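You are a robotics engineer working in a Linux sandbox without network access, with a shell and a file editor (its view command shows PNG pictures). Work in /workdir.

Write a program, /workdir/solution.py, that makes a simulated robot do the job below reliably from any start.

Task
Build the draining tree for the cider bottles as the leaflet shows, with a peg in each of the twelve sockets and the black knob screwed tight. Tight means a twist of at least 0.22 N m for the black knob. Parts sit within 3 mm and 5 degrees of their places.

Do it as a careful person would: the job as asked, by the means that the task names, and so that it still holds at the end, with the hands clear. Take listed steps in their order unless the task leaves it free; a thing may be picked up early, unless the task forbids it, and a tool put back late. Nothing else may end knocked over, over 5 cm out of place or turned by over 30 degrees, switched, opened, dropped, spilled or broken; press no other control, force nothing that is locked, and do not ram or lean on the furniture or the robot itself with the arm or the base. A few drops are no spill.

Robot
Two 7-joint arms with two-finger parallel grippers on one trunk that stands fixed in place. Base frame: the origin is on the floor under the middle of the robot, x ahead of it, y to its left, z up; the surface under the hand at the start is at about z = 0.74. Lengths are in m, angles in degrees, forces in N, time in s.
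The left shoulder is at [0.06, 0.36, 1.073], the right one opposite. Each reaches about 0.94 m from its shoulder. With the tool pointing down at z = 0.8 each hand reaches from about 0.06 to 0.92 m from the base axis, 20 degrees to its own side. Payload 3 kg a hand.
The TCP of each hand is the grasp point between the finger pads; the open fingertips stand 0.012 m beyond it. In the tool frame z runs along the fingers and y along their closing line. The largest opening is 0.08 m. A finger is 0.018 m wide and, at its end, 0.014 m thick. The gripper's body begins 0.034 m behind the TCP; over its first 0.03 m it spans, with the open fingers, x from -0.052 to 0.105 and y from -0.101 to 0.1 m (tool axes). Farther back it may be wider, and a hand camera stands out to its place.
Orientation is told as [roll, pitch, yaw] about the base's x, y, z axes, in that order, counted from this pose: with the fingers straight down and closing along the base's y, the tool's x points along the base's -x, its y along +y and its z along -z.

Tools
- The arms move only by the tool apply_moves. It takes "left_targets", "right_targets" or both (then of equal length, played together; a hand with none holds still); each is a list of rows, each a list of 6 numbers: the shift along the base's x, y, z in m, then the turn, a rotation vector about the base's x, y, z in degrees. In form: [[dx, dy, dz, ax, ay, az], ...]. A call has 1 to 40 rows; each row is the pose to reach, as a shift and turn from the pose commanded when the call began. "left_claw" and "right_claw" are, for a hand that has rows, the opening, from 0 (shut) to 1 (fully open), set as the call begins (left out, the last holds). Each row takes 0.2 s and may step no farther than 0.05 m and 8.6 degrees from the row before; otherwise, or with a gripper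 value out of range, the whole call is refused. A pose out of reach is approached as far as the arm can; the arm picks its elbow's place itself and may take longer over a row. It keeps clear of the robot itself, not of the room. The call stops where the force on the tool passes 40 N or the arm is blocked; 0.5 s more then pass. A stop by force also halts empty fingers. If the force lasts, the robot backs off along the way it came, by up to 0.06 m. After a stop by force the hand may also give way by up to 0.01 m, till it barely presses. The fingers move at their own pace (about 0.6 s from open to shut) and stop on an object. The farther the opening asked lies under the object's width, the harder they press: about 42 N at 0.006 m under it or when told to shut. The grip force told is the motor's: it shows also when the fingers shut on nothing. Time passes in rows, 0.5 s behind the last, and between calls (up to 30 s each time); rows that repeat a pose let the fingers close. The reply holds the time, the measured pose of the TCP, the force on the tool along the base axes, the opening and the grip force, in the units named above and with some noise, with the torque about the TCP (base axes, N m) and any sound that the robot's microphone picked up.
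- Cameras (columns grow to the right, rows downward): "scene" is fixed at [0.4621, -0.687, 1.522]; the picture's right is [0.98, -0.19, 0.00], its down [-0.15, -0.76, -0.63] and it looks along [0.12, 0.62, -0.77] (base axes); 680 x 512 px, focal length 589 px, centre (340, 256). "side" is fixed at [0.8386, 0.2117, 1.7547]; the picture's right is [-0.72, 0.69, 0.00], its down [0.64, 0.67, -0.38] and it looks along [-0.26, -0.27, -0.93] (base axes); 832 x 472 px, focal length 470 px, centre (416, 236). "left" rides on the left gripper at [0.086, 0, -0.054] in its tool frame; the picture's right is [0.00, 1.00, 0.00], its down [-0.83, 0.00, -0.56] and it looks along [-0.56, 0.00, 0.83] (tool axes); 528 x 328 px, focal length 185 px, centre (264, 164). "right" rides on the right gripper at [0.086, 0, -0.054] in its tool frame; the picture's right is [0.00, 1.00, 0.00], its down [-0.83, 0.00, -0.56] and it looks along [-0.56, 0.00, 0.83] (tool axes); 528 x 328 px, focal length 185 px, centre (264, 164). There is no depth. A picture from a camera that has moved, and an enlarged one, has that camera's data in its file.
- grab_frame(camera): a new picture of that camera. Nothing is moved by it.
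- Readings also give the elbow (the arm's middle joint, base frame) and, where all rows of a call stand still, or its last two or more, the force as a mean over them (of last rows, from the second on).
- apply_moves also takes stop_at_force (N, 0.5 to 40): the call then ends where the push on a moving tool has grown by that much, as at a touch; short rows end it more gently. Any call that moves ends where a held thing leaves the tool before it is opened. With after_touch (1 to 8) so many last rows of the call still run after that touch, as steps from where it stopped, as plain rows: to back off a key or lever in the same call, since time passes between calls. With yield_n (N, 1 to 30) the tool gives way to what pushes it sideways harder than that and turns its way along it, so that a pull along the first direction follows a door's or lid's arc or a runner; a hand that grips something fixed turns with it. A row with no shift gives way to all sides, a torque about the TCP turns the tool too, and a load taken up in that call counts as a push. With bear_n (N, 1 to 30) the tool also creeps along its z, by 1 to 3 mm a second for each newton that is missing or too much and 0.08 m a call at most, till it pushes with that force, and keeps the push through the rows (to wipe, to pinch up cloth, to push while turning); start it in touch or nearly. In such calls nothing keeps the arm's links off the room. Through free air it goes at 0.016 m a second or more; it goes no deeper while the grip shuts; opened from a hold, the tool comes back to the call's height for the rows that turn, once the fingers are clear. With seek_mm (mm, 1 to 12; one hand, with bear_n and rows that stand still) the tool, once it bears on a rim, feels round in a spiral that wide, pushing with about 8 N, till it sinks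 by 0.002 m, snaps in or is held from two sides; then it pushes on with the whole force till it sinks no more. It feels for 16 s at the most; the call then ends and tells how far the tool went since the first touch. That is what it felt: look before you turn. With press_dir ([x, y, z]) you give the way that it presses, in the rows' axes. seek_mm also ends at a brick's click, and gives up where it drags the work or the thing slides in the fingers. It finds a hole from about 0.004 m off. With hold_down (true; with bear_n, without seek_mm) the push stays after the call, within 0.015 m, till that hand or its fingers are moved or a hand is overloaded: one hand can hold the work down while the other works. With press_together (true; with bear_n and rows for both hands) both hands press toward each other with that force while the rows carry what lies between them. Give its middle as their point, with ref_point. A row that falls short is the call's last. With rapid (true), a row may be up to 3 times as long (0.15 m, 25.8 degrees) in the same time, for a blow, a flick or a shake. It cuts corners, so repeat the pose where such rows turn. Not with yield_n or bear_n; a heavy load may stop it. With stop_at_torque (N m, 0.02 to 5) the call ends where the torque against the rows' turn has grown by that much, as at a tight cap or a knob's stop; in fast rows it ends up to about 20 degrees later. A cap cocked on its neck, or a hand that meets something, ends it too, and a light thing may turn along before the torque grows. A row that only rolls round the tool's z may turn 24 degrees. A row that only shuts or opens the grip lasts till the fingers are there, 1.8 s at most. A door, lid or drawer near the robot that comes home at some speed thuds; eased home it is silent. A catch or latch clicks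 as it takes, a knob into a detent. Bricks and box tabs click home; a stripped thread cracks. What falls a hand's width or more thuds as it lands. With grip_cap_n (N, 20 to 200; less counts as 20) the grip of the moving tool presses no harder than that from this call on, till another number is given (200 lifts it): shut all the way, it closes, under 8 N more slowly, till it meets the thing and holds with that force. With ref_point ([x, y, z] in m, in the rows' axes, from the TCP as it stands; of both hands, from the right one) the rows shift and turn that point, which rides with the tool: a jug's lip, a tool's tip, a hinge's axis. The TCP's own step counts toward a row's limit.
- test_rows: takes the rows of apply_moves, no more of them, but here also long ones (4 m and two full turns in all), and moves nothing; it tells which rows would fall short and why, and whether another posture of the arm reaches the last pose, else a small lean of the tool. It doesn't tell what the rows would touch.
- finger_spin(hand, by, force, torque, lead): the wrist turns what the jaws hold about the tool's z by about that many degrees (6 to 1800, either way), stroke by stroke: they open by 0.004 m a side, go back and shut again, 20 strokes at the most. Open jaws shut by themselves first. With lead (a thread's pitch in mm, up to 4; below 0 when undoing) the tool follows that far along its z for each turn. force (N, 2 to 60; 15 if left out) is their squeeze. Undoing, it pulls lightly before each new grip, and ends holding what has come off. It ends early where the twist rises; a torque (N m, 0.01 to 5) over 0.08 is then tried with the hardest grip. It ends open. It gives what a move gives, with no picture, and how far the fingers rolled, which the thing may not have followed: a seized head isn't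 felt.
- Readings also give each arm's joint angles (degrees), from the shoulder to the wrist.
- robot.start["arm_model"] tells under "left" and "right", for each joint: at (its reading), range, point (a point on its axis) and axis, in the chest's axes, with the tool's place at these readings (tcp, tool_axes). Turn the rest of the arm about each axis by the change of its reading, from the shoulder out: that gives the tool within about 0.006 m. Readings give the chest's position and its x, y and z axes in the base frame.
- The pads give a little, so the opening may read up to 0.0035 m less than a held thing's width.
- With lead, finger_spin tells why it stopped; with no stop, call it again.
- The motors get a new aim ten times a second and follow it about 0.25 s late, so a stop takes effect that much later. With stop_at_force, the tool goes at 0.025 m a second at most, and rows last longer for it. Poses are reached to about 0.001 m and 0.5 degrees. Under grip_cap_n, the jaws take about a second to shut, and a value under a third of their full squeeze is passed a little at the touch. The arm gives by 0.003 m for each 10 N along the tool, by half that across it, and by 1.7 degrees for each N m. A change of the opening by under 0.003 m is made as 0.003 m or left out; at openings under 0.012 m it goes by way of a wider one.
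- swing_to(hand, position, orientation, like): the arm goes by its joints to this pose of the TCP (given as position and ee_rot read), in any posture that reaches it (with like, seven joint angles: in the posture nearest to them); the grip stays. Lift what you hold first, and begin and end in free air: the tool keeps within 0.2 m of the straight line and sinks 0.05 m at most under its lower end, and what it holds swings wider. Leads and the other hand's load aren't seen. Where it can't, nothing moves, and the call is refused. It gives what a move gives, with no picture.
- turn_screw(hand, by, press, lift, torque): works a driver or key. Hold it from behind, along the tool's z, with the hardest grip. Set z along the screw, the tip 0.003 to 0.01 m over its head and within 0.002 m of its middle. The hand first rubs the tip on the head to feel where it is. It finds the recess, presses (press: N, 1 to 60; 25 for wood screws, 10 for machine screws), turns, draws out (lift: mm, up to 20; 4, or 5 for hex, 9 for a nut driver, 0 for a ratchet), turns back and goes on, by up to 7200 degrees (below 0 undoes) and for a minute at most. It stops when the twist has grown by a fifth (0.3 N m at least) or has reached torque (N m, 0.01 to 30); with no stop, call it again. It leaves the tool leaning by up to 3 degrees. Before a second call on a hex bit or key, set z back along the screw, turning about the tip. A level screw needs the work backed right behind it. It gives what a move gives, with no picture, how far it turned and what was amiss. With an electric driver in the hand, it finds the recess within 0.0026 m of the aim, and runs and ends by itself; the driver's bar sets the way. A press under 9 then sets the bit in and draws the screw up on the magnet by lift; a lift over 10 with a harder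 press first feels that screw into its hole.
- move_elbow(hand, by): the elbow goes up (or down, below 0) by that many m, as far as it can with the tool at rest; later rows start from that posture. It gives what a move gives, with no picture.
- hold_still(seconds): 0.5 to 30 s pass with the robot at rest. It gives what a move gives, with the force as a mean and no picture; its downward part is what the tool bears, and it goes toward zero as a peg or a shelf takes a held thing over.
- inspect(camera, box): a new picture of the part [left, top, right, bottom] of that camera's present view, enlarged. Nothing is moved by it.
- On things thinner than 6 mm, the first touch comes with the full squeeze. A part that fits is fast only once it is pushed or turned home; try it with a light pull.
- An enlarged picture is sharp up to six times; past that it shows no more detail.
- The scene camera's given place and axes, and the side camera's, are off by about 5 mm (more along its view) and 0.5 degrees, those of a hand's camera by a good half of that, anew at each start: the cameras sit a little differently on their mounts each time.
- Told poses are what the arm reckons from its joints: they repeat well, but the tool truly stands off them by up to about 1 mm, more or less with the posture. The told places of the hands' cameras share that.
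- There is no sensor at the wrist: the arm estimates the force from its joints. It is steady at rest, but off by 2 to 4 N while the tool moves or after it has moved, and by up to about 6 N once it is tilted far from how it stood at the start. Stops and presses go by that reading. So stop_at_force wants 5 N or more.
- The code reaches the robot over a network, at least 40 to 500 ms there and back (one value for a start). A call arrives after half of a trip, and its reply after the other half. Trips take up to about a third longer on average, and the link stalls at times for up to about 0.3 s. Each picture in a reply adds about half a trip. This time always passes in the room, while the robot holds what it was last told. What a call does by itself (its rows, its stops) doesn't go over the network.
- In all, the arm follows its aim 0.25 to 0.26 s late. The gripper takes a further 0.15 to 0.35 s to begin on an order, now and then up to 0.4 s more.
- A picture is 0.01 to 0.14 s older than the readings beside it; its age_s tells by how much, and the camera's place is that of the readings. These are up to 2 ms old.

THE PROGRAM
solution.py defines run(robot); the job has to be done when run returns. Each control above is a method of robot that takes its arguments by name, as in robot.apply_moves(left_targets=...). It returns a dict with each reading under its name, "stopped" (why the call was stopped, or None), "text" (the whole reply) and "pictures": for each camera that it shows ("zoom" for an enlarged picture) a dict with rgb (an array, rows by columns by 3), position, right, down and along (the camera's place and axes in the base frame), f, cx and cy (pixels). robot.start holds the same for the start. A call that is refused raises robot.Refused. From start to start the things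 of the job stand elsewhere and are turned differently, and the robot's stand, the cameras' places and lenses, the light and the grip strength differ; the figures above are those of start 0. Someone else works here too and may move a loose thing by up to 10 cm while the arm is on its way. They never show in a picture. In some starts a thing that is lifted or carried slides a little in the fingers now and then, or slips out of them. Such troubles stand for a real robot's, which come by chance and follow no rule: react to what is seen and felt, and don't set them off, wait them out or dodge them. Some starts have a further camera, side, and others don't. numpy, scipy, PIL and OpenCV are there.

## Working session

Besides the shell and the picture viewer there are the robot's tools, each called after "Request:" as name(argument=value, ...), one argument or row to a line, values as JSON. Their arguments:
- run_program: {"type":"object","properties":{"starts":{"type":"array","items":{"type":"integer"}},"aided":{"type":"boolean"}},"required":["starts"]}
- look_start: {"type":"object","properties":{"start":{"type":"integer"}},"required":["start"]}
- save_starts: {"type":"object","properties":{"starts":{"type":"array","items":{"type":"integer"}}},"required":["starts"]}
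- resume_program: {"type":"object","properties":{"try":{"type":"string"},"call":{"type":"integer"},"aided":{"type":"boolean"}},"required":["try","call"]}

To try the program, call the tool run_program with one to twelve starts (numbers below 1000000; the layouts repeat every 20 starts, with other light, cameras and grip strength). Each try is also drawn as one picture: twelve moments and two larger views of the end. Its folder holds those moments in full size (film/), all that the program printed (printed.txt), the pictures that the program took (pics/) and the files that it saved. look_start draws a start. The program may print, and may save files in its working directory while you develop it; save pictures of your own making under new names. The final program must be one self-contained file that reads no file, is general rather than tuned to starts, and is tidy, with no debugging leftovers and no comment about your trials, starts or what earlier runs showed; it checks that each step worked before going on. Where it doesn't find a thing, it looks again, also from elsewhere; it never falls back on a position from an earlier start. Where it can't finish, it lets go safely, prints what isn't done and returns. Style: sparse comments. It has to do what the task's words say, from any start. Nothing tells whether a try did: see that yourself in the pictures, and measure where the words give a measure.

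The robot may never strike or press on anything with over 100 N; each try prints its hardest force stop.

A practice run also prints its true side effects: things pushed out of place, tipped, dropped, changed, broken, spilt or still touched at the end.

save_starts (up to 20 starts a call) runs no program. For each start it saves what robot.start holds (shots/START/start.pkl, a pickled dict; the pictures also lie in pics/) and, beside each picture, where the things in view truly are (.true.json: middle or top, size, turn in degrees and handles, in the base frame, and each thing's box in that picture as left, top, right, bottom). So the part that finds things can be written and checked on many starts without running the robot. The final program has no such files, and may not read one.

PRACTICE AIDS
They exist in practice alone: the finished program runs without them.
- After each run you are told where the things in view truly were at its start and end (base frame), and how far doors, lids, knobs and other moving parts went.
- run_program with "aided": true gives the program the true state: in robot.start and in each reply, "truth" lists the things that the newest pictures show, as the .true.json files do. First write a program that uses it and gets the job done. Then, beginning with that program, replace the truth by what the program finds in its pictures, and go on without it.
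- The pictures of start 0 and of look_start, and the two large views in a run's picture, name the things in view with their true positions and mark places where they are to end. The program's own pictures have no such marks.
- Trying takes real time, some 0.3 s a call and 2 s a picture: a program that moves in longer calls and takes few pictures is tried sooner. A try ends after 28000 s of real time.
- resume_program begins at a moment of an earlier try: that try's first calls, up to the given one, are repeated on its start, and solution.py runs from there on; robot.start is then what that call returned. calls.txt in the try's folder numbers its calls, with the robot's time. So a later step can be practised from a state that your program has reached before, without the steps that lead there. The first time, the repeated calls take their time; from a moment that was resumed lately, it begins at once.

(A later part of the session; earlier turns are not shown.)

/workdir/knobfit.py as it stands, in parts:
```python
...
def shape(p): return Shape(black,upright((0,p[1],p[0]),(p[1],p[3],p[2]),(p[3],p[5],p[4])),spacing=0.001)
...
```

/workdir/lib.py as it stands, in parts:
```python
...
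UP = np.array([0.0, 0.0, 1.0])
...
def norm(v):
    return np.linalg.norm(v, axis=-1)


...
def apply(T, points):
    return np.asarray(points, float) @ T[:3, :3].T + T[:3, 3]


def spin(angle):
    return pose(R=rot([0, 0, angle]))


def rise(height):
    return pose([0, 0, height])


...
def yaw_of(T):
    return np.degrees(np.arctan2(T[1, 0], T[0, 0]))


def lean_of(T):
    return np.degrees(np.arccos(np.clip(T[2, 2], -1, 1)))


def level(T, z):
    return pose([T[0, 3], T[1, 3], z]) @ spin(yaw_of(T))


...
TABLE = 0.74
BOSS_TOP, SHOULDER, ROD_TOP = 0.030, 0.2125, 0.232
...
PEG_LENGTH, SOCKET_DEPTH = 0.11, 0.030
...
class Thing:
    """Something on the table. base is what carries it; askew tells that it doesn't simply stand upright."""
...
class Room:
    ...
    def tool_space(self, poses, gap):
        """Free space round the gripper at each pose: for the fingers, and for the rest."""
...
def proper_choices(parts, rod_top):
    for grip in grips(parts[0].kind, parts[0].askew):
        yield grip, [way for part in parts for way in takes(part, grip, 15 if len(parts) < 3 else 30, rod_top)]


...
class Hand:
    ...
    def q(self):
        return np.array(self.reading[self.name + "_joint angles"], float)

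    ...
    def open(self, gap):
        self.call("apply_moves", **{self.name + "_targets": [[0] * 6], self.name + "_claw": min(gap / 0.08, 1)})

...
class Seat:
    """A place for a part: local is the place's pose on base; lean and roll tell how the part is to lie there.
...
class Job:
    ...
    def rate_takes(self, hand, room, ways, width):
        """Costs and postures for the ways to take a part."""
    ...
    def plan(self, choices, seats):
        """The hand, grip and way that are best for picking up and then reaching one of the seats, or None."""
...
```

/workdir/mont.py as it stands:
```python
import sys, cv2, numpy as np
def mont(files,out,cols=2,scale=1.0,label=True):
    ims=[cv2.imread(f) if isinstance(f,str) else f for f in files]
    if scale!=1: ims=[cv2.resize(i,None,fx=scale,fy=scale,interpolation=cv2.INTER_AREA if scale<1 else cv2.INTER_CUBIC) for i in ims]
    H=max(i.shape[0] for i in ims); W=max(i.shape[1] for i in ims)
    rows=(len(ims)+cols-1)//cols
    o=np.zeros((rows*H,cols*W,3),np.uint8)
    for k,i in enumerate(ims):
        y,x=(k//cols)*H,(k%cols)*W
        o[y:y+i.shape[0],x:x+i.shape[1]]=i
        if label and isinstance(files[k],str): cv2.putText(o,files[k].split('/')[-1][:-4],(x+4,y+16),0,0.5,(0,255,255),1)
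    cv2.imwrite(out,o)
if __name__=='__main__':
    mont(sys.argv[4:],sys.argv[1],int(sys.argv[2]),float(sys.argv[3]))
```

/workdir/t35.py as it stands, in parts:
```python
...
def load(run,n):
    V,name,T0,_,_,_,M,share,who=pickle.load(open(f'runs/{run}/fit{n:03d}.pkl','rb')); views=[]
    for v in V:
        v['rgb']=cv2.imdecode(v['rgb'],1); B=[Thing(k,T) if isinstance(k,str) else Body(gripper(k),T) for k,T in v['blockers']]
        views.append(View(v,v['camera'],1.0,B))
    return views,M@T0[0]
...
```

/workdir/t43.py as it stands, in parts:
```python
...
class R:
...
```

Request:
run_program(
  starts=[3,7,0,1,4,5,9,10],
  aided=true,
)

```text
start 3: the program ran to its end; ended at 965 s after 410 calls; force stops 0; side effects: none; picture: runs/043_start3/film.png
truly, at the start (base frame, m): enamel drip dish middle [0.562, 0.131, 0.856], turned -10.0 degrees; six-socket hub middle [0.542, 0.391, 0.773], turned 77.0 degrees; tree peg middle [0.304, 0.397, 0.799], turned -75.0 degrees; tree peg middle [0.316, 0.351, 0.799], turned -75.0 degrees; tree peg middle [0.329, 0.304, 0.799], turned -75.0 degrees; tree peg middle [0.351, 0.409, 0.799], turned -75.0 degrees; tree peg middle [0.363, 0.363, 0.799], turned -75.0 degrees; tree peg middle [0.375, 0.317, 0.799], turned -75.0 degrees; six-socket hub middle [0.543, -0.308, 0.773], turned -115.0 degrees; tree peg middle [0.406, -0.045, 0.799], turned -125.0 degrees; tree peg middle [0.378, -0.084, 0.799], turned -125.0 degrees; tree peg middle [0.35, -0.123, 0.799], turned -125.0 degrees; tree peg middle [0.445, -0.072, 0.799], turned -125.0 degrees; tree peg middle [0.417, -0.111, 0.799], turned -125.0 degrees; tree peg middle [0.389, -0.151, 0.799], turned -125.0 degrees; blue spacer middle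 [0.694, 0.308, 0.762], turned 50.0 degrees
truly, at the end (base frame, m): enamel drip dish middle [0.562, 0.131, 0.856], turned -10.0 degrees; six-socket hub middle [0.563, 0.13, 0.803], turned 28.0 degrees; tree peg middle [0.51, 0.132, 0.935], turned -68.0 degrees; tree peg middle [0.536, 0.176, 0.935], turned -60.0 degrees; tree peg middle [0.535, 0.086, 0.935], turned -68.0 degrees; tree peg middle [0.589, 0.176, 0.935], turned -22.0 degrees; tree peg middle [0.588, 0.085, 0.935], turned 12.0 degrees; tree peg middle [0.518, 0.159, 0.824], turned -74.0 degrees; six-socket hub middle [0.562, 0.131, 0.914], turned 180.0 degrees; tree peg middle [0.564, 0.183, 0.824], turned -26.0 degrees; tree peg middle [0.516, 0.106, 0.824], turned 159.0 degrees; tree peg middle [0.614, 0.13, 0.935], turned -106.0 degrees; tree peg middle [0.607, 0.102, 0.824], turned -72.0 degrees; tree peg middle [0.609, 0.155, 0.824], turned -81.0 degrees; tree peg middle [0.56, 0.078, 0.824], turned -159.0 degrees; brass collar middle [0.563, 0.131, 0.952], turned -14.0 degrees
the hub has slipped out of the fingers; trying again

start 7: the program ran to its end; ended at 1226 s after 515 calls; force stops 0; side effects: none; picture: runs/043_start7/film.png
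truly, at the start (base frame, m): enamel drip dish middle [0.536, -0.038, 0.856], turned -68.0 degrees; six-socket hub middle [0.328, 0.173, 0.773], turned 84.0 degrees; tree peg middle [0.41, 0.255, 0.799], turned -90.0 degrees; tree peg middle [0.411, 0.207, 0.799], turned -90.0 degrees; tree peg middle [0.411, 0.159, 0.799], turned -90.0 degrees; tree peg middle [0.458, 0.255, 0.799], turned -90.0 degrees; tree peg middle [0.459, 0.207, 0.799], turned -90.0 degrees; tree peg middle [0.459, 0.159, 0.799], turned -90.0 degrees; six-socket hub middle [0.559, -0.302, 0.773], turned 51.0 degrees; tree peg middle [0.391, -0.227, 0.799], turned -84.0 degrees; tree peg middle [0.396, -0.275, 0.799], turned -84.0 degrees; tree peg middle [0.402, -0.322, 0.799], turned -84.0 degrees; tree peg middle [0.439, -0.222, 0.799], turned -84.0 degrees; tree peg middle [0.444, -0.269, 0.799], turned -84.0 degrees; tree peg middle [0.449, -0.317, 0.799], turned -84.0 degrees; blue spacer middle [0.647, 0.153, 0.762], turned 173.0 degrees
truly, at the end (base frame, m): enamel drip dish middle [0.536, -0.038, 0.856], turned -68.0 degrees; six-socket hub middle [0.536, -0.037, 0.914], turned 112.0 degrees; tree peg middle [0.495, -0.006, 0.824], turned -21.0 degrees; tree peg middle [0.504, -0.079, 0.935], turned -148.0 degrees; tree peg middle [0.517, 0.011, 0.935], turned -102.0 degrees; tree peg middle [0.528, -0.09, 0.824], turned -141.0 degrees; tree peg middle [0.585, -0.019, 0.824], turned -45.0 degrees; tree peg middle [0.543, 0.018, 0.828], turned -55.0 degrees; six-socket hub middle [0.536, -0.038, 0.803], turned 22.0 degrees; tree peg middle [0.588, -0.045, 0.935], turned -15.0 degrees; tree peg middle [0.556, -0.086, 0.935], turned -58.0 degrees; tree peg middle [0.484, -0.03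, 0.935], turned -57.0 degrees; tree peg middle [0.577, -0.071, 0.824], turned -147.0 degrees; tree peg middle [0.487, -0.057, 0.824], turned -170.0 degrees; tree peg middle [0.569, 0.004, 0.935], turned -27.0 degrees; blue spacer middle [0.536, -0.038, 0.858], turned 170.0 degrees
the hub has slipped out of the fingers; trying again
the knob has slipped out of the fingers; trying again

start 0: the program ran to its end; ended at 766 s after 370 calls; force stops 0; side effects: none; picture: runs/043_start0/film.png
truly, at the start (base frame, m): enamel drip dish middle [0.602, -0.02, 0.856], turned -72.0 degrees; six-socket hub middle [0.75, 0.197, 0.773], turned 104.0 degrees; tree peg middle [0.598, 0.29, 0.799], turned -111.0 degrees; tree peg middle [0.581, 0.245, 0.799], turned -111.0 degrees; tree peg middle [0.564, 0.2, 0.799], turned -111.0 degrees; tree peg middle [0.643, 0.273, 0.799], turned -111.0 degrees; tree peg middle [0.626, 0.228, 0.799], turned -111.0 degrees; tree peg middle [0.608, 0.183, 0.799], turned -111.0 degrees; six-socket hub middle [0.782, -0.366, 0.773], turned 152.0 degrees; tree peg middle [0.477, -0.2, 0.799], turned -96.0 degrees; tree peg middle [0.472, -0.248, 0.799], turned -96.0 degrees; tree peg middle [0.466, -0.295, 0.799], turned -96.0 degrees; tree peg middle [0.525, -0.205, 0.799], turned -96.0 degrees; tree peg middle [0.519, -0.253, 0.799], turned -96.0 degrees; tree peg middle [0.514, -0.301, 0.799], turned -96.0 degrees; blue spacer middle [0.413, 0.372, 0.762], turned 160.0 degrees
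truly, at the end (base frame, m): enamel drip dish middle [0.602, -0.02, 0.856], turned -72.0 degrees; six-socket hub middle [0.601, -0.019, 0.803], turned 98.0 degrees; tree peg middle [0.62, 0.029, 0.935], turned -75.0 degrees; tree peg middle [0.643, 0.013, 0.824], turned -122.0 degrees; tree peg middle [0.593, 0.033, 0.824], turned -102.0 degrees; tree peg middle [0.551, -0.029, 0.935], turned 171.0 degrees; tree peg middle [0.654, -0.012, 0.935], turned -150.0 degrees; tree peg middle [0.56, -0.052, 0.824], turned 35.0 degrees; six-socket hub middle [0.602, -0.02, 0.914], turned -50.0 degrees; tree peg middle [0.636, -0.06, 0.935], turned -118.0 degrees; tree peg middle [0.569, 0.021, 0.935], turned -93.0 degrees; tree peg middle [0.584, -0.069, 0.935], turned -65.0 degrees; tree peg middle [0.553, 0.0, 0.824], turned -2.0 degrees; tree peg middle [0.609, -0.071, 0.824], turned -130.0 degrees; tree peg middle [0.65, -0.038, 0.824], turned -114.0 degrees; blue spacer middle [0.601, -0.019, 0.858], turned 139.0 degrees
the hub has slipped out of the fingers; trying again

start 1: the program ran to its end; ended at 1310 s after 579 calls; force stops 0; side effects: none; picture: runs/043_start1/film.png
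truly, at the start (base frame, m): enamel drip dish middle [0.5, 0.054, 0.856], turned -117.0 degrees; six-socket hub middle [0.703, 0.317, 0.773], turned -53.0 degrees; tree peg middle [0.532, 0.372, 0.799], turned -92.0 degrees; tree peg middle [0.531, 0.324, 0.799], turned -92.0 degrees; tree peg middle [0.529, 0.276, 0.799], turned -92.0 degrees; tree peg middle [0.58, 0.37, 0.799], turned -92.0 degrees; tree peg middle [0.579, 0.322, 0.799], turned -92.0 degrees; tree peg middle [0.577, 0.274, 0.799], turned -92.0 degrees; six-socket hub middle [0.662, -0.205, 0.773], turned -22.0 degrees; tree peg middle [0.487, -0.204, 0.799], turned -89.0 degrees; tree peg middle [0.487, -0.252, 0.799], turned -89.0 degrees; tree peg middle [0.488, -0.3, 0.799], turned -89.0 degrees; tree peg middle [0.535, -0.203, 0.799], turned -89.0 degrees; tree peg middle [0.535, -0.251, 0.799], turned -89.0 degrees; tree peg middle [0.536, -0.299, 0.799], turned -89.0 degrees; blue spacer middle [0.359, 0.238, 0.762], turned 32.0 degrees
truly, at the end (base frame, m): enamel drip dish middle [0.5, 0.053, 0.856], turned -117.0 degrees; six-socket hub middle [0.5, 0.054, 0.803], turned -82.0 degrees; tree peg middle [0.542, 0.086, 0.824], turned -28.0 degrees; tree peg middle [0.449, 0.046, 0.935], turned -43.0 degrees; tree peg middle [0.459, 0.021, 0.824], turned 157.0 degrees; tree peg middle [0.52, 0.102, 0.935], turned -45.0 degrees; tree peg middle [0.508, 0.002, 0.824], turned -102.0 degrees; tree peg middle [0.532, 0.012, 0.935], turned -156.0 degrees; six-socket hub middle [0.5, 0.054, 0.914], turned -172.0 degrees; tree peg middle [0.552, 0.061, 0.935], turned -41.0 degrees; tree peg middle [0.492, 0.105, 0.824], turned 50.0 degrees; tree peg middle [0.468, 0.095, 0.935], turned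 27.0 degrees; tree peg middle [0.48, 0.005, 0.935], turned -63.0 degrees; tree peg middle [0.549, 0.035, 0.824], turned -135.0 degrees; tree peg middle [0.451, 0.073, 0.824], turned 45.0 degrees; blue spacer middle [0.5, 0.053, 0.858], turned 0.0 degrees
the hub has slipped out of the fingers; trying again

start 4: the program ran to its end; ended at 426 s after 231 calls; force stops 0; side effects: none; picture: runs/043_start4/film.png
truly, at the start (base frame, m): enamel drip dish middle [0.591, 0.009, 0.856], turned 117.0 degrees; six-socket hub middle [0.714, 0.313, 0.773], turned 34.0 degrees; tree peg middle [0.541, 0.357, 0.799], turned -119.0 degrees; tree peg middle [0.518, 0.315, 0.799], turned -119.0 degrees; tree peg middle [0.495, 0.272, 0.799], turned -119.0 degrees; tree peg middle [0.583, 0.334, 0.799], turned -119.0 degrees; tree peg middle [0.56, 0.292, 0.799], turned -119.0 degrees; tree peg middle [0.537, 0.249, 0.799], turned -119.0 degrees; six-socket hub middle [0.65, -0.35, 0.773], turned 133.0 degrees; tree peg middle [0.497, -0.219, 0.799], turned -103.0 degrees; tree peg middle [0.486, -0.266, 0.799], turned -103.0 degrees; tree peg middle [0.475, -0.312, 0.799], turned -103.0 degrees; tree peg middle [0.544, -0.23, 0.799], turned -103.0 degrees; tree peg middle [0.533, -0.276, 0.799], turned -103.0 degrees; tree peg middle [0.522, -0.323, 0.799], turned -103.0 degrees; blue spacer middle [0.346, 0.2, 0.762], turned 34.0 degrees
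truly, at the end (base frame, m): enamel drip dish middle [0.591, 0.009, 0.856], turned 117.0 degrees; six-socket hub middle [0.592, 0.009, 0.803], turned 23.0 degrees; tree peg middle [0.541, 0.357, 0.799], turned -119.0 degrees; tree peg middle [0.64, 0.028, 0.824], turned -109.0 degrees; tree peg middle [0.549, 0.04, 0.824], turned 6.0 degrees; tree peg middle [0.583, 0.334, 0.799], turned -119.0 degrees; tree peg middle [0.56, 0.292, 0.799], turned -119.0 degrees; six-socket hub middle [0.778, -0.02, 0.773], turned 85.0 degrees; tree peg middle [0.497, -0.219, 0.799], turned -103.0 degrees; tree peg middle [0.486, -0.266, 0.799], turned -103.0 degrees; tree peg middle [0.475, -0.312, 0.799], turned -103.0 degrees; tree peg middle [0.584, -0.043, 0.824], turned -138.0 degrees; tree peg middle [0.598, 0.061, 0.824], turned 16.0 degrees; tree peg middle [0.633, -0.023, 0.824], turned -146.0 degrees; blue spacer middle [0.591, 0.009, 0.858], turned -9.0 degrees; brass collar middle [0.379, -0.324, 0.745], turned 138.0 degrees
the hub has slipped out of the fingers; trying again
no hand can take a hub; trying again
no hand can take a hub; trying again
no hand can take a hub; trying again
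Stopped: no hub could be put in. Not done: the upper hub, the washer, the knob, the upper pegs. 6 of the 12 pegs are in.

start 5: the program ran to its end; ended at 886 s after 381 calls; force stops 0; side effects: none; picture: runs/043_start5/film.png
truly, at the start (base frame, m): enamel drip dish middle [0.456, 0.111, 0.856], turned -150.0 degrees; six-socket hub middle [0.706, 0.115, 0.773], turned -120.0 degrees; tree peg middle [0.452, 0.424, 0.799], turned -97.0 degrees; tree peg middle [0.446, 0.376, 0.799], turned -97.0 degrees; tree peg middle [0.44, 0.328, 0.799], turned -97.0 degrees; tree peg middle [0.499, 0.418, 0.799], turned -97.0 degrees; tree peg middle [0.494, 0.37, 0.799], turned -97.0 degrees; tree peg middle [0.488, 0.323, 0.799], turned -97.0 degrees; six-socket hub middle [0.604, -0.128, 0.773], turned 15.0 degrees; tree peg middle [0.415, -0.096, 0.799], turned -103.0 degrees; tree peg middle [0.405, -0.143, 0.799], turned -103.0 degrees; tree peg middle [0.394, -0.189, 0.799], turned -103.0 degrees; tree peg middle [0.462, -0.107, 0.799], turned -103.0 degrees; tree peg middle [0.451, -0.153, 0.799], turned -103.0 degrees; tree peg middle [0.441, -0.2, 0.799], turned -103.0 degrees; blue spacer middle [0.557, 0.305, 0.762], turned -151.0 degrees
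truly, at the end (base frame, m): enamel drip dish middle [0.456, 0.111, 0.856], turned -150.0 degrees; six-socket hub middle [0.456, 0.112, 0.914], turned -121.0 degrees; tree peg middle [0.431, 0.158, 0.935], turned -141.0 degrees; tree peg middle [0.404, 0.113, 0.935], turned -115.0 degrees; tree peg middle [0.501, 0.083, 0.824], turned -171.0 degrees; tree peg middle [0.503, 0.135, 0.824], turned -87.0 degrees; tree peg middle [0.483, 0.156, 0.935], turned -101.0 degrees; tree peg middle [0.41, 0.088, 0.824], turned 128.0 degrees; six-socket hub middle [0.457, 0.111, 0.803], turned 27.0 degrees; tree peg middle [0.508, 0.11, 0.935], turned 174.0 degrees; tree peg middle [0.481, 0.066, 0.935], turned -99.0 degrees; tree peg middle [0.429, 0.067, 0.935], turned -124.0 degrees; tree peg middle [0.454, 0.059, 0.824], turned -142.0 degrees; tree peg middle [0.413, 0.14, 0.824], turned 7.0 degrees; tree peg middle [0.46, 0.164, 0.824], turned -4.0 degrees; blue spacer middle [0.455, 0.111, 0.858], turned 158.0 degrees
the hub has slipped out of the fingers; trying again

start 9: the program ran to its end; ended at 1030 s after 507 calls; force stops 0; side effects: none; picture: runs/043_start9/film.png
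truly, at the start (base frame, m): enamel drip dish middle [0.469, 0.108, 0.856], turned -3.0 degrees; six-socket hub middle [0.718, 0.279, 0.773], turned 106.0 degrees; tree peg middle [0.448, 0.369, 0.799], turned -62.0 degrees; tree peg middle [0.47, 0.327, 0.799], turned -62.0 degrees; tree peg middle [0.493, 0.285, 0.799], turned -62.0 degrees; tree peg middle [0.49, 0.392, 0.799], turned -62.0 degrees; tree peg middle [0.513, 0.349, 0.799], turned -62.0 degrees; tree peg middle [0.535, 0.307, 0.799], turned -62.0 degrees; six-socket hub middle [0.703, 0.132, 0.773], turned -69.0 degrees; tree peg middle [0.435, -0.076, 0.799], turned -72.0 degrees; tree peg middle [0.45, -0.122, 0.799], turned -72.0 degrees; tree peg middle [0.465, -0.167, 0.799], turned -72.0 degrees; tree peg middle [0.48, -0.061, 0.799], turned -72.0 degrees; tree peg middle [0.495, -0.107, 0.799], turned -72.0 degrees; tree peg middle [0.511, -0.152, 0.799], turned -72.0 degrees; blue spacer middle [0.555, 0.495, 0.762], turned 1.0 degrees
truly, at the end (base frame, m): enamel drip dish middle [0.469, 0.108, 0.856], turned -3.0 degrees; six-socket hub middle [0.468, 0.108, 0.803], turned 74.0 degrees; tree peg middle [0.456, 0.159, 0.935], turned -13.0 degrees; tree peg middle [0.519, 0.094, 0.935], turned -34.0 degrees; tree peg middle [0.417, 0.096, 0.824], turned 86.0 degrees; tree peg middle [0.431, 0.072, 0.935], turned -174.0 degrees; tree peg middle [0.454, 0.057, 0.824], turned -155.0 degrees; tree peg middle [0.519, 0.121, 0.824], turned -87.0 degrees; six-socket hub middle [0.468, 0.108, 0.914], turned -136.0 degrees; tree peg middle [0.481, 0.057, 0.935], turned -74.0 degrees; tree peg middle [0.506, 0.144, 0.935], turned 13.0 degrees; tree peg middle [0.432, 0.146, 0.824], turned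 26.0 degrees; tree peg middle [0.505, 0.071, 0.824], turned -95.0 degrees; tree peg middle [0.418, 0.122, 0.935], turned 94.0 degrees; tree peg middle [0.482, 0.159, 0.824], turned 25.0 degrees; blue spacer middle [0.469, 0.108, 0.858], turned -26.0 degrees
the hub has slipped out of the fingers; trying again
the washer has slipped out of the fingers; trying again

start 10: the program ran to its end; ended at 907 s after 380 calls; force stops 0; side effects: none; picture: runs/043_start10/film.png
truly, at the start (base frame, m): enamel drip dish middle [0.525, 0.085, 0.856], turned -4.0 degrees; six-socket hub middle [0.724, 0.225, 0.773], turned 88.0 degrees; tree peg middle [0.466, 0.393, 0.799], turned -78.0 degrees; tree peg middle [0.476, 0.346, 0.799], turned -78.0 degrees; tree peg middle [0.487, 0.3, 0.799], turned -78.0 degrees; tree peg middle [0.513, 0.403, 0.799], turned -78.0 degrees; tree peg middle [0.523, 0.357, 0.799], turned -78.0 degrees; tree peg middle [0.533, 0.31, 0.799], turned -78.0 degrees; six-socket hub middle [0.722, -0.193, 0.773], turned -15.0 degrees; tree peg middle [0.438, -0.119, 0.799], turned -90.0 degrees; tree peg middle [0.438, -0.167, 0.799], turned -90.0 degrees; tree peg middle [0.438, -0.215, 0.799], turned -90.0 degrees; tree peg middle [0.486, -0.119, 0.799], turned -90.0 degrees; tree peg middle [0.486, -0.167, 0.799], turned -90.0 degrees; tree peg middle [0.486, -0.215, 0.799], turned -90.0 degrees; blue spacer middle [0.409, 0.383, 0.762], turned -78.0 degrees
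truly, at the end (base frame, m): enamel drip dish middle [0.525, 0.085, 0.856], turned -4.0 degrees; six-socket hub middle [0.526, 0.085, 0.803], turned 30.0 degrees; tree peg middle [0.473, 0.085, 0.935], turned 145.0 degrees; tree peg middle [0.551, 0.039, 0.935], turned 165.0 degrees; tree peg middle [0.48, 0.059, 0.824], turned 167.0 degrees; tree peg middle [0.577, 0.085, 0.935], turned -126.0 degrees; tree peg middle [0.526, 0.137, 0.824], turned -24.0 degrees; tree peg middle [0.571, 0.058, 0.824], turned -42.0 degrees; six-socket hub middle [0.525, 0.085, 0.914], turned 120.0 degrees; tree peg middle [0.499, 0.04, 0.935], turned -137.0 degrees; tree peg middle [0.499, 0.13, 0.935], turned 17.0 degrees; tree peg middle [0.551, 0.13, 0.935], turned 10.0 degrees; tree peg middle [0.526, 0.033, 0.824], turned -88.0 degrees; tree peg middle [0.481, 0.112, 0.824], turned -72.0 degrees; tree peg middle [0.571, 0.111, 0.824], turned -42.0 degrees; blue spacer middle [0.525, 0.085, 0.858], turned -107.0 degrees
the hub has slipped out of the fingers; trying again
```

```bash
cd /workdir; for r in 4 7; do echo "== $r"; awk '/DROP/{p=1} p' runs/043_start$r/log.txt | grep -hE 'DROP|\] recover|\] plan|TROUBLE|set_down|SLID|MOVED|CRASH|blocked|swing_to stopped|find |again|thread|feed|grip gap' | head -52 | cut -c1-165; done
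```

```text
== 4
[329|201] DROP hub over the dish at [ 681.1  -21.6 1053.5]
[333|203] advance: TROUBLE the hub has slipped out of the fingers
[357|218] recover hub found L0 at[779.3 -21.2 773. ] truth[ 1.3 -1.2  0. ] dyaw -0.3 cpu 32.8
[357|218] plan NONE to dish cpu 0.4
[357|218] plan NONE to table0 cpu 0.4
[357|218] plan NONE to - cpu 7.5
[357|218] advance: TROUBLE no hand can take a hub
[395|223] plan NONE to dish cpu 0.5
[395|223] plan NONE to table0 cpu 0.5
[395|223] plan NONE to - cpu 7.7
[395|223] advance: TROUBLE no hand can take a hub
[411|227] plan NONE to dish cpu 0.7
[411|227] plan NONE to table0 cpu 0.5
[411|227] plan NONE to - cpu 7.9
[411|227] advance: TROUBLE no hand can take a hub
[411|227] install: TROUBLE no hub could be put in
== 7
[364|201] DROP hub over the dish at [ 597.9   -5.3 1052.1]
[370|203] advance: TROUBLE the hub has slipped out of the fingers
[472|230] recover hub found L57 at[552.9   8.5 839.5] truth[-0.1  0.5  0.5] dyaw 22.2 cpu 90.1
[472|230] plan ASKEW hub to dish left cost 9.69 tilt 75 lean 22 h 32 w 52 at[579.9   2.6 821.4] q[  22.   32.    7.   96.   15.   66. -166.] cpu 1.7
[522|241]   grip gap 0.0505
[530|245] SLID hub [-0.2 -0.   0.1] [-0.1  1.7 -0. ] n9 0.71 0.61 0.27 0.29 0.23 0.27 0.22 0.23 0.26
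[540|248] feed left 1.0 F[0.4, -2.7, 1.5] cpu 0.0
[553|257] plan ASKEW hub to dish left cost 4.87 tilt 45 lean 45 h 58 w 26 at[536.3 -38.1 881. ] q[  23.   11.    6.  113.   52.   59. -109.] cpu 4.0
[569|264]   grip gap 0.0253
[585|270] feed left 0.5 F[-0.6, -3.3, 3.0] cpu 0.0
[597|278] thread hub 22.0 truth[ 0.1  0.9 -0. ] dyaw 0.0 52.9 truth[ 0.2 -1.   0. ] dyaw 0.9 cpu 110.1
[597|278] plan washer to dish right cost 1.85 tilt 0 lean 0 h 13 w 34 at[ 697.4 -339.3  740. ] q[  2.  28.   0. 107.  -0.  45. -43.] cpu 0.6
[615|287]   grip gap 0.033
[631|294] feed left -0.1 F[0.4, -0.8, -1.9] cpu 0.0
[634|297] thread washer 22.0 truth[-0.3  1.1 -0. ] dyaw 0.0 52.9 truth[-0.2 -0.8  0. ] dyaw 0.9 cpu 1.6
[634|297] plan NONE to dish cpu 0.6
[634|297] plan knob to table0 left cost 2.34 tilt 15 lean 15 h 22 w 39 at[ 312.9 -234.8  740. ] q[ 58.  26.   9. 117. -13.  23.  17.] cpu 0.8
[655|308]   grip gap 0.0364
[670|315] feed left -2.5 F[0.3, -1.6, 0.5] cpu 0.0
[672|318] plan knob to dish left cost 0.79 tilt 0 lean 0 h 22 w 39 at[585.8 304.4 740. ] q[  6.  13.  -0. 132.   0.  35.  -9.] cpu 0.5
[683|325]   grip gap 0.0362
[688|327] pick: TROUBLE the knob has slipped out of the fingers
[706|337] recover knob found L180 at[614.4 427.6 757. ] cpu 18.9
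[726|342] plan NONE to dish cpu 0.6
[726|342] plan NONE to table0 cpu 0.6
[726|342] plan NONE to table70 cpu 0.6
[726|342] plan ASKEW knob to table105 left cost 5.51 tilt 135 lean 45 h 16 w 39 at[614.5 427.7 774. ] q[  3.  35.   0.  97. -29.  85. -30.] cpu 0.7
[743|350]   grip gap 0.0364
[758|356] feed left -3.8 F[0.7, -2.2, 0.6] cpu 0.0
[777|368] recover knob found L69 at[585.1 318.1 757.4] cpu 17.7
[777|368] plan NONE to dish cpu 4.5
[777|368] plan ASKEW knob to table0 left cost 5.88 tilt 30 lean 39 h 22 w 39 at[585.3 334.  751.3] q[ 17.  19.  -2. 123. -45.  59. -44.] cpu 6.3
[812|375]   grip gap 0.0364
[826|381] feed left -2.2 F[0.3, -1.5, 0.8] cpu 0.0
[828|384] plan knob to dish left cost 2.28 tilt 0 lean 0 h 22 w 39 at[586.1 304.4 740. ] q[   6.   13.   -0.  132.    0.   35. -114.] cpu 0.9
[840|391]   grip gap 0.0362
[853|398] feed left -0.3 F[0.8, -2.0, -0.2] cpu 0.0
[1028|404] thread knob 21.8 truth[-0.3  0.6 -0. ] dyaw -0.2 52.9 truth[-0.2 -1.3  0. ] dyaw 0.9 cpu 59.7
[1028|404] plan peg to hub left cost 1.11 tilt 15 lean 15 h 88 w 10 at[ 390.7 -229.7  744. ] q[ 48.  34.  11.  98.  12.  47. -95.] cpu 1.2
[1040|412]   grip gap 0.0092
[1056|419] feed left 0.4 F[1.3, -1.4, 3.6] cpu 0.0
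[1058|422] plan peg to hub left cost 0.55 tilt 0 lean 0 h 88 w 10 at[ 448.4 -318.8  744. ] q[59. 57.  3. 57. -3. 66.  7.] cpu 0.6
[1070|430]   grip gap 0.0092
[1085|437] feed left 0.3 F[1.4, -1.7, 3.2] cpu 0.0
[1087|440] plan peg to hub left cost 1.03 tilt 15 lean 15 h 88 w 10 at[ 395.6 -275.4  744. ] q[61. 36.  1. 99. -6. 30. 13.] cpu 0.9
[1100|448]   grip gap 0.0092
[1115|454] feed left -0.3 F[-1.4, -2.9, 0.5] cpu 0.0
[1117|457] plan peg to hub left cost 1.23 tilt 0 lean 0 h 88 w 10 at[411.7 158.5 744. ] q[ 25.  -4.   5. 155.   1.  29.  59.] cpu 1.5
[1132|465]   grip gap 0.0092
[1145|471] feed left 0.1 F[-1.2, -1.6, 1.6] cpu 0.0
[1148|474] plan peg to hub right cost 1.40 tilt 0 lean 0 h 88 w 10 at[411.2 207.  744. ] q[ 56.  33.   3. 100.  -2.  48.  74.] cpu 1.6
[1169|484]   grip gap 0.0092
```

```bash
cd /workdir && export OMP_NUM_THREADS=1 OPENBLAS_NUM_THREADS=1; cat src/[a-y]_*.py > lib.py; grep -E "survey|examine" runs/043_start4/log.txt | cut -c1-330; python3 mont.py v/b.png 2 1.0 $(ls runs/043_start4/film/*.png | tail -1) runs/043_start4/fit0$(grep -E "examine" runs/043_start4/log.txt | tail -1 | sed -E 's/.*fit#([0-9]+).*/\1/').jpg
```

```text
[11|20] survey (array([ 0.3, -0.6]), array([1. , 0.6])) leaflet[806.  96.] dish[590.7  11.4] rod[590.7  11.4] boss[590.7  11.4] block[ 507.2 -271.5] block[537.7 304.8] hub[713.2 314.7] hub[ 647.3 -351.5] spacer[345.1 201.7] washer[ 375.3 -324.7] knob[ 376.7 -163.4] cpu 12.7
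[357|218]   fit#89 examine hub share 0.80 d[-1.1 -1.  -0.2] r[-0.9  0.   4.7] at[779.8 -21.3 739.8] L1 truth[ 1.3 -1.2 -0.2] dyaw -0.3
```

View /workdir/v/b.png

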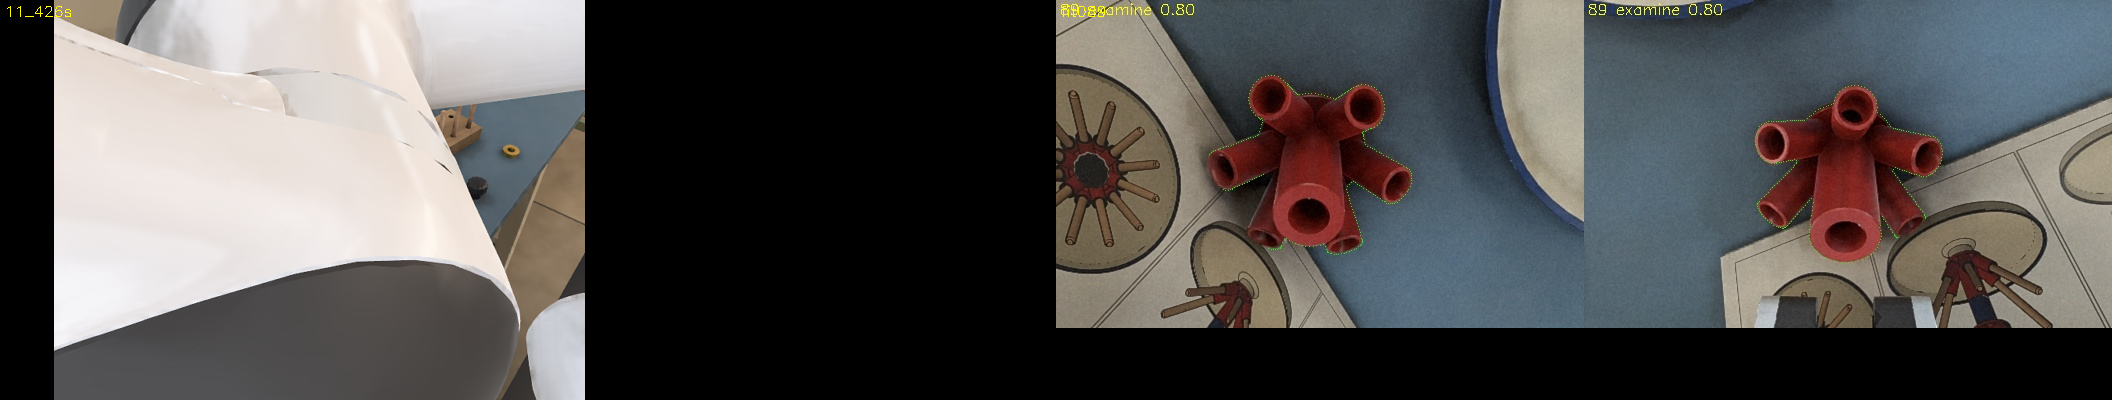

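```bash
cd /workdir && export OMP_NUM_THREADS=1 OPENBLAS_NUM_THREADS=1; cat > t44.py <<'E'
from t43 import *
from t35 import load
V,T=load('043_start4',88); things=[b for b in V[0].blockers if isinstance(b,Thing)]
V,T=load('043_start4',89)
r=R(); r.start=pickle.load(open('shots/4/start.pkl','rb')); job=Job(r); sc=job.scene
sc.all=things; sc.dish=[t for t in things if t.kind=='dish'][0]; sc.rod=[t for t in things if t.kind=='rod'][0]; sc.bounds=(np.array([.3,-.62]),np.array([1.0,.63]))
hub=[t for t in things if t.kind=='hub'][0]; sp=[t for t in things if t.kind=='spacer'][0]; hub.base=sp.base=sc.rod.base=sc.dish; sc.stack=[hub,sp]
pegs=[t for t in things if t.kind=='peg' and norm((t.T-hub.T)[:3,3])<0.03]
for t in pegs: t.base=hub
part=Thing('hub',level(T,TABLE)); sc.all.append(part)
print([t.kind for t in things], [ (t.T[:3,3]*1000, yaw_of(t.T)) for t in things if t.kind=='leaflet'])
pegs.sort(key=lambda t:norm((apply(t.T,PEG_LENGTH*UP)-part.middle)[:2])); print([round(norm((apply(t.T,PEG_LENGTH*UP)-part.middle)[:2]),3) for t in pegs])
goal=Seat(sc.dish,rise(BOSS_TOP+0.111)@spin(30),ROD_TOP-BOSS_TOP-0.111,0.018,60,guide=hub)
for k in range(4):
    p=job.plan(proper_choices([part],sc.rod_top),[goal]); q=job.plan(proper_choices([part],sc.rod_top),[])
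    print(k,'removed',p and (p.hand.name,p.cost),q and (q.hand.name,q.cost)); sc.all.remove(pegs[k])
E
python3 t44.py
```

```text
['leaflet', 'dish', 'rod', 'boss', 'block', 'peg', 'peg', 'peg', 'peg', 'peg', 'peg', 'block', 'peg', 'peg', 'peg', 'peg', 'peg', 'peg', 'hub', 'spacer', 'washer', 'knob', 'hub'] [(array([806.,  96., 740.]), np.float64(-4.0))]
[np.float64(0.125), np.float64(0.128), np.float64(0.206), np.float64(0.21), np.float64(0.264), np.float64(0.266)]
0 removed None None
1 removed None None
2 removed None None
3 removed None None
```

```bash
cd /workdir && export OMP_NUM_THREADS=1 OPENBLAS_NUM_THREADS=1; grep -E "fit#(8[5-9]|9[0-9])" runs/043_start4/log.txt | cut -c1-150; sed -i 's/^hub=\[t for t in things if t.kind==.hub.\]\[0\]/print([(t.kind,t.T[:3,3]*1000) for t in things if t.kind=="hub"]); things=sc.all=[t for t in things if t.kind!="hub" or abs(t.T[2,3]-0.77)<0.001]; hub=[t for t in things if t.kind=="hub"][0]/' t44.py; python3 t44.py
```

```text
[342|213]   fit#85 settle hub+ share 0.24 d[1.2 0.2 0. ] r[-0.   0.  -0.3] at[592.1  10.7 770. ] L0 truth[0.1 1.8 0. ] dyaw -28.6
[342|213]   fit#86 settle hub+ share 0.40 d[-0.7 -0.7 -0. ] r[0.  0.  0.2] at[588.   14.8 770. ] L0 truth[-4.   5.8 -0. ] dyaw -13.1
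[342|213]   fit#87 settle hub+ share 0.29 d[-0.2  0.5 -0. ] r[-0.  -0.   0.1] at[586.6  17.2 770. ] L0 truth[-5.4  8.2 -0. ] dyaw -19.2
[342|213]   fit#88 panorama hub share 0.73 d[ 0. -0.  0.] r[ 0.  0. -0.] at[775.  -19.5 740. ] L0 truth[-3.   0.5  0. ] dyaw -5.0
[357|218]   fit#89 examine hub share 0.80 d[-1.1 -1.  -0.2] r[-0.9  0.   4.7] at[779.8 -21.3 739.8] L1 truth[ 1.3 -1.2 -0.2] dyaw -0.3
[395|223]   fit#90 measure_rod rod share 0.97 d[0.1 0.3 0.2] r[ 0.1 -0.1  0. ] at[592.2   7.9 740.2] L0 truth[ 1.1 -1.2  0.2]
[411|227]   fit#91 measure_rod rod share 0.97 d[0.1 0.2 0.3] r[ 0.1 -0.  -0. ] at[592.    7.8 740.3] L0 truth[ 1.  -1.3  0.3]
[('hub', array([591.6,   9.6, 770. ]))]
['leaflet', 'dish', 'rod', 'boss', 'block', 'peg', 'peg', 'peg', 'peg', 'peg', 'peg', 'block', 'peg', 'peg', 'peg', 'peg', 'peg', 'peg', 'hub', 'spacer', 'washer', 'knob', 'hub'] [(array([806.,  96., 740.]), np.float64(-4.0))]
[np.float64(0.125), np.float64(0.128), np.float64(0.206), np.float64(0.21), np.float64(0.264), np.float64(0.266)]
0 removed None None
1 removed None None
2 removed None None
3 removed None None
```

```bash
cd /workdir && export OMP_NUM_THREADS=1 OPENBLAS_NUM_THREADS=1; sed -i '/^for k in range(4)/,$d' t44.py; cat >> t44.py <<'E'
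full=list(sc.all)
def trial(name,drop):
    sc.all=[t for t in full if not drop(t)]
    out=[]
    for grip,ways in proper_choices([part],sc.rod_top):
        n=[]
        for h in job.hands:
            room=job.arms.room(h); S=np.array([w.stroke for w in ways]); ok=np.ones(len(S),bool)
            for k in range(S.shape[1]):
                f,b=room.tool_space(S[:,k],0.041); ok&=(f>0.001)&(b>0.0025)
            c,_=job.rate_takes(h,room,ways,grip.width); n.append(f'{ok.sum()}/{np.isfinite(c).sum()}')
        out.append(f'{180-lean_of(grip.T):.0f}:'+','.join(n))
    print(name,' '.join(out))
trial('all',lambda t:False); trial('no leaflet',lambda t:t.kind=='leaflet'); trial('no pegs',lambda t:t in pegs); trial('no rod',lambda t:t.kind=='rod' or t in pegs); trial('none',lambda t:t is not part)
E
python3 t44.py | tail -5
```

```text
all 0:3/0,3/0 15:3/0,3/0 15:1/0,1/0 30:1/0,1/0 45:0/0,0/0 55:0/0,0/0
no leaflet 0:24/0,24/0 15:23/0,23/3 15:24/0,24/3 30:17/1,17/4 45:14/1,14/3 55:14/1,14/3
no pegs 0:3/0,3/0 15:4/0,4/0 15:1/0,1/0 30:5/0,5/0 45:0/0,0/0 55:1/0,1/0
no rod 0:3/0,3/3 15:4/4,4/4 15:1/1,1/1 30:5/0,5/0 45:2/0,2/1 55:1/0,1/1
none 0:24/0,24/21 15:24/10,24/13 15:24/8,24/11 30:24/10,24/12 45:24/10,24/11 55:24/10,24/11
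```

```bash
cd /workdir && cat mk.sh && ./mk.sh final && wc solution.py && awk 'length>120' solution.py | head && python3 -c "import ast;ast.parse(open('solution.py').read());print('ok')" && grep -n "truth\|debug\|open(\|imwrite\|\.save" solution.py | head -20
```

```text
#!/bin/bash
# mk.sh [final | drop SEED MAX 'dict of chances']
cd /workdir; cat src/[a-y]_*.py > lib.py; cp lib.py solution.py
if [ "$1" != final ]; then cat src/z_debug.py >> solution.py; fi
if [ "$1" = drop ]; then cat src/z_drop.txt >> solution.py; echo "_SEED, _MAX = $2, $3; _P.update($4)" >> solution.py; fi
python3 -m py_compile solution.py
 2012 11939 95255 solution.py
ok
1118:    def open(self, gap):
1122:        self.open(0)
1124:            self.open(opening(part, grip.width))
1134:        self.open(self.gap + CLEARANCE)
1400:            hand.open(gap)
1803:        hand.open(opening(part, plan.grip.width))
```

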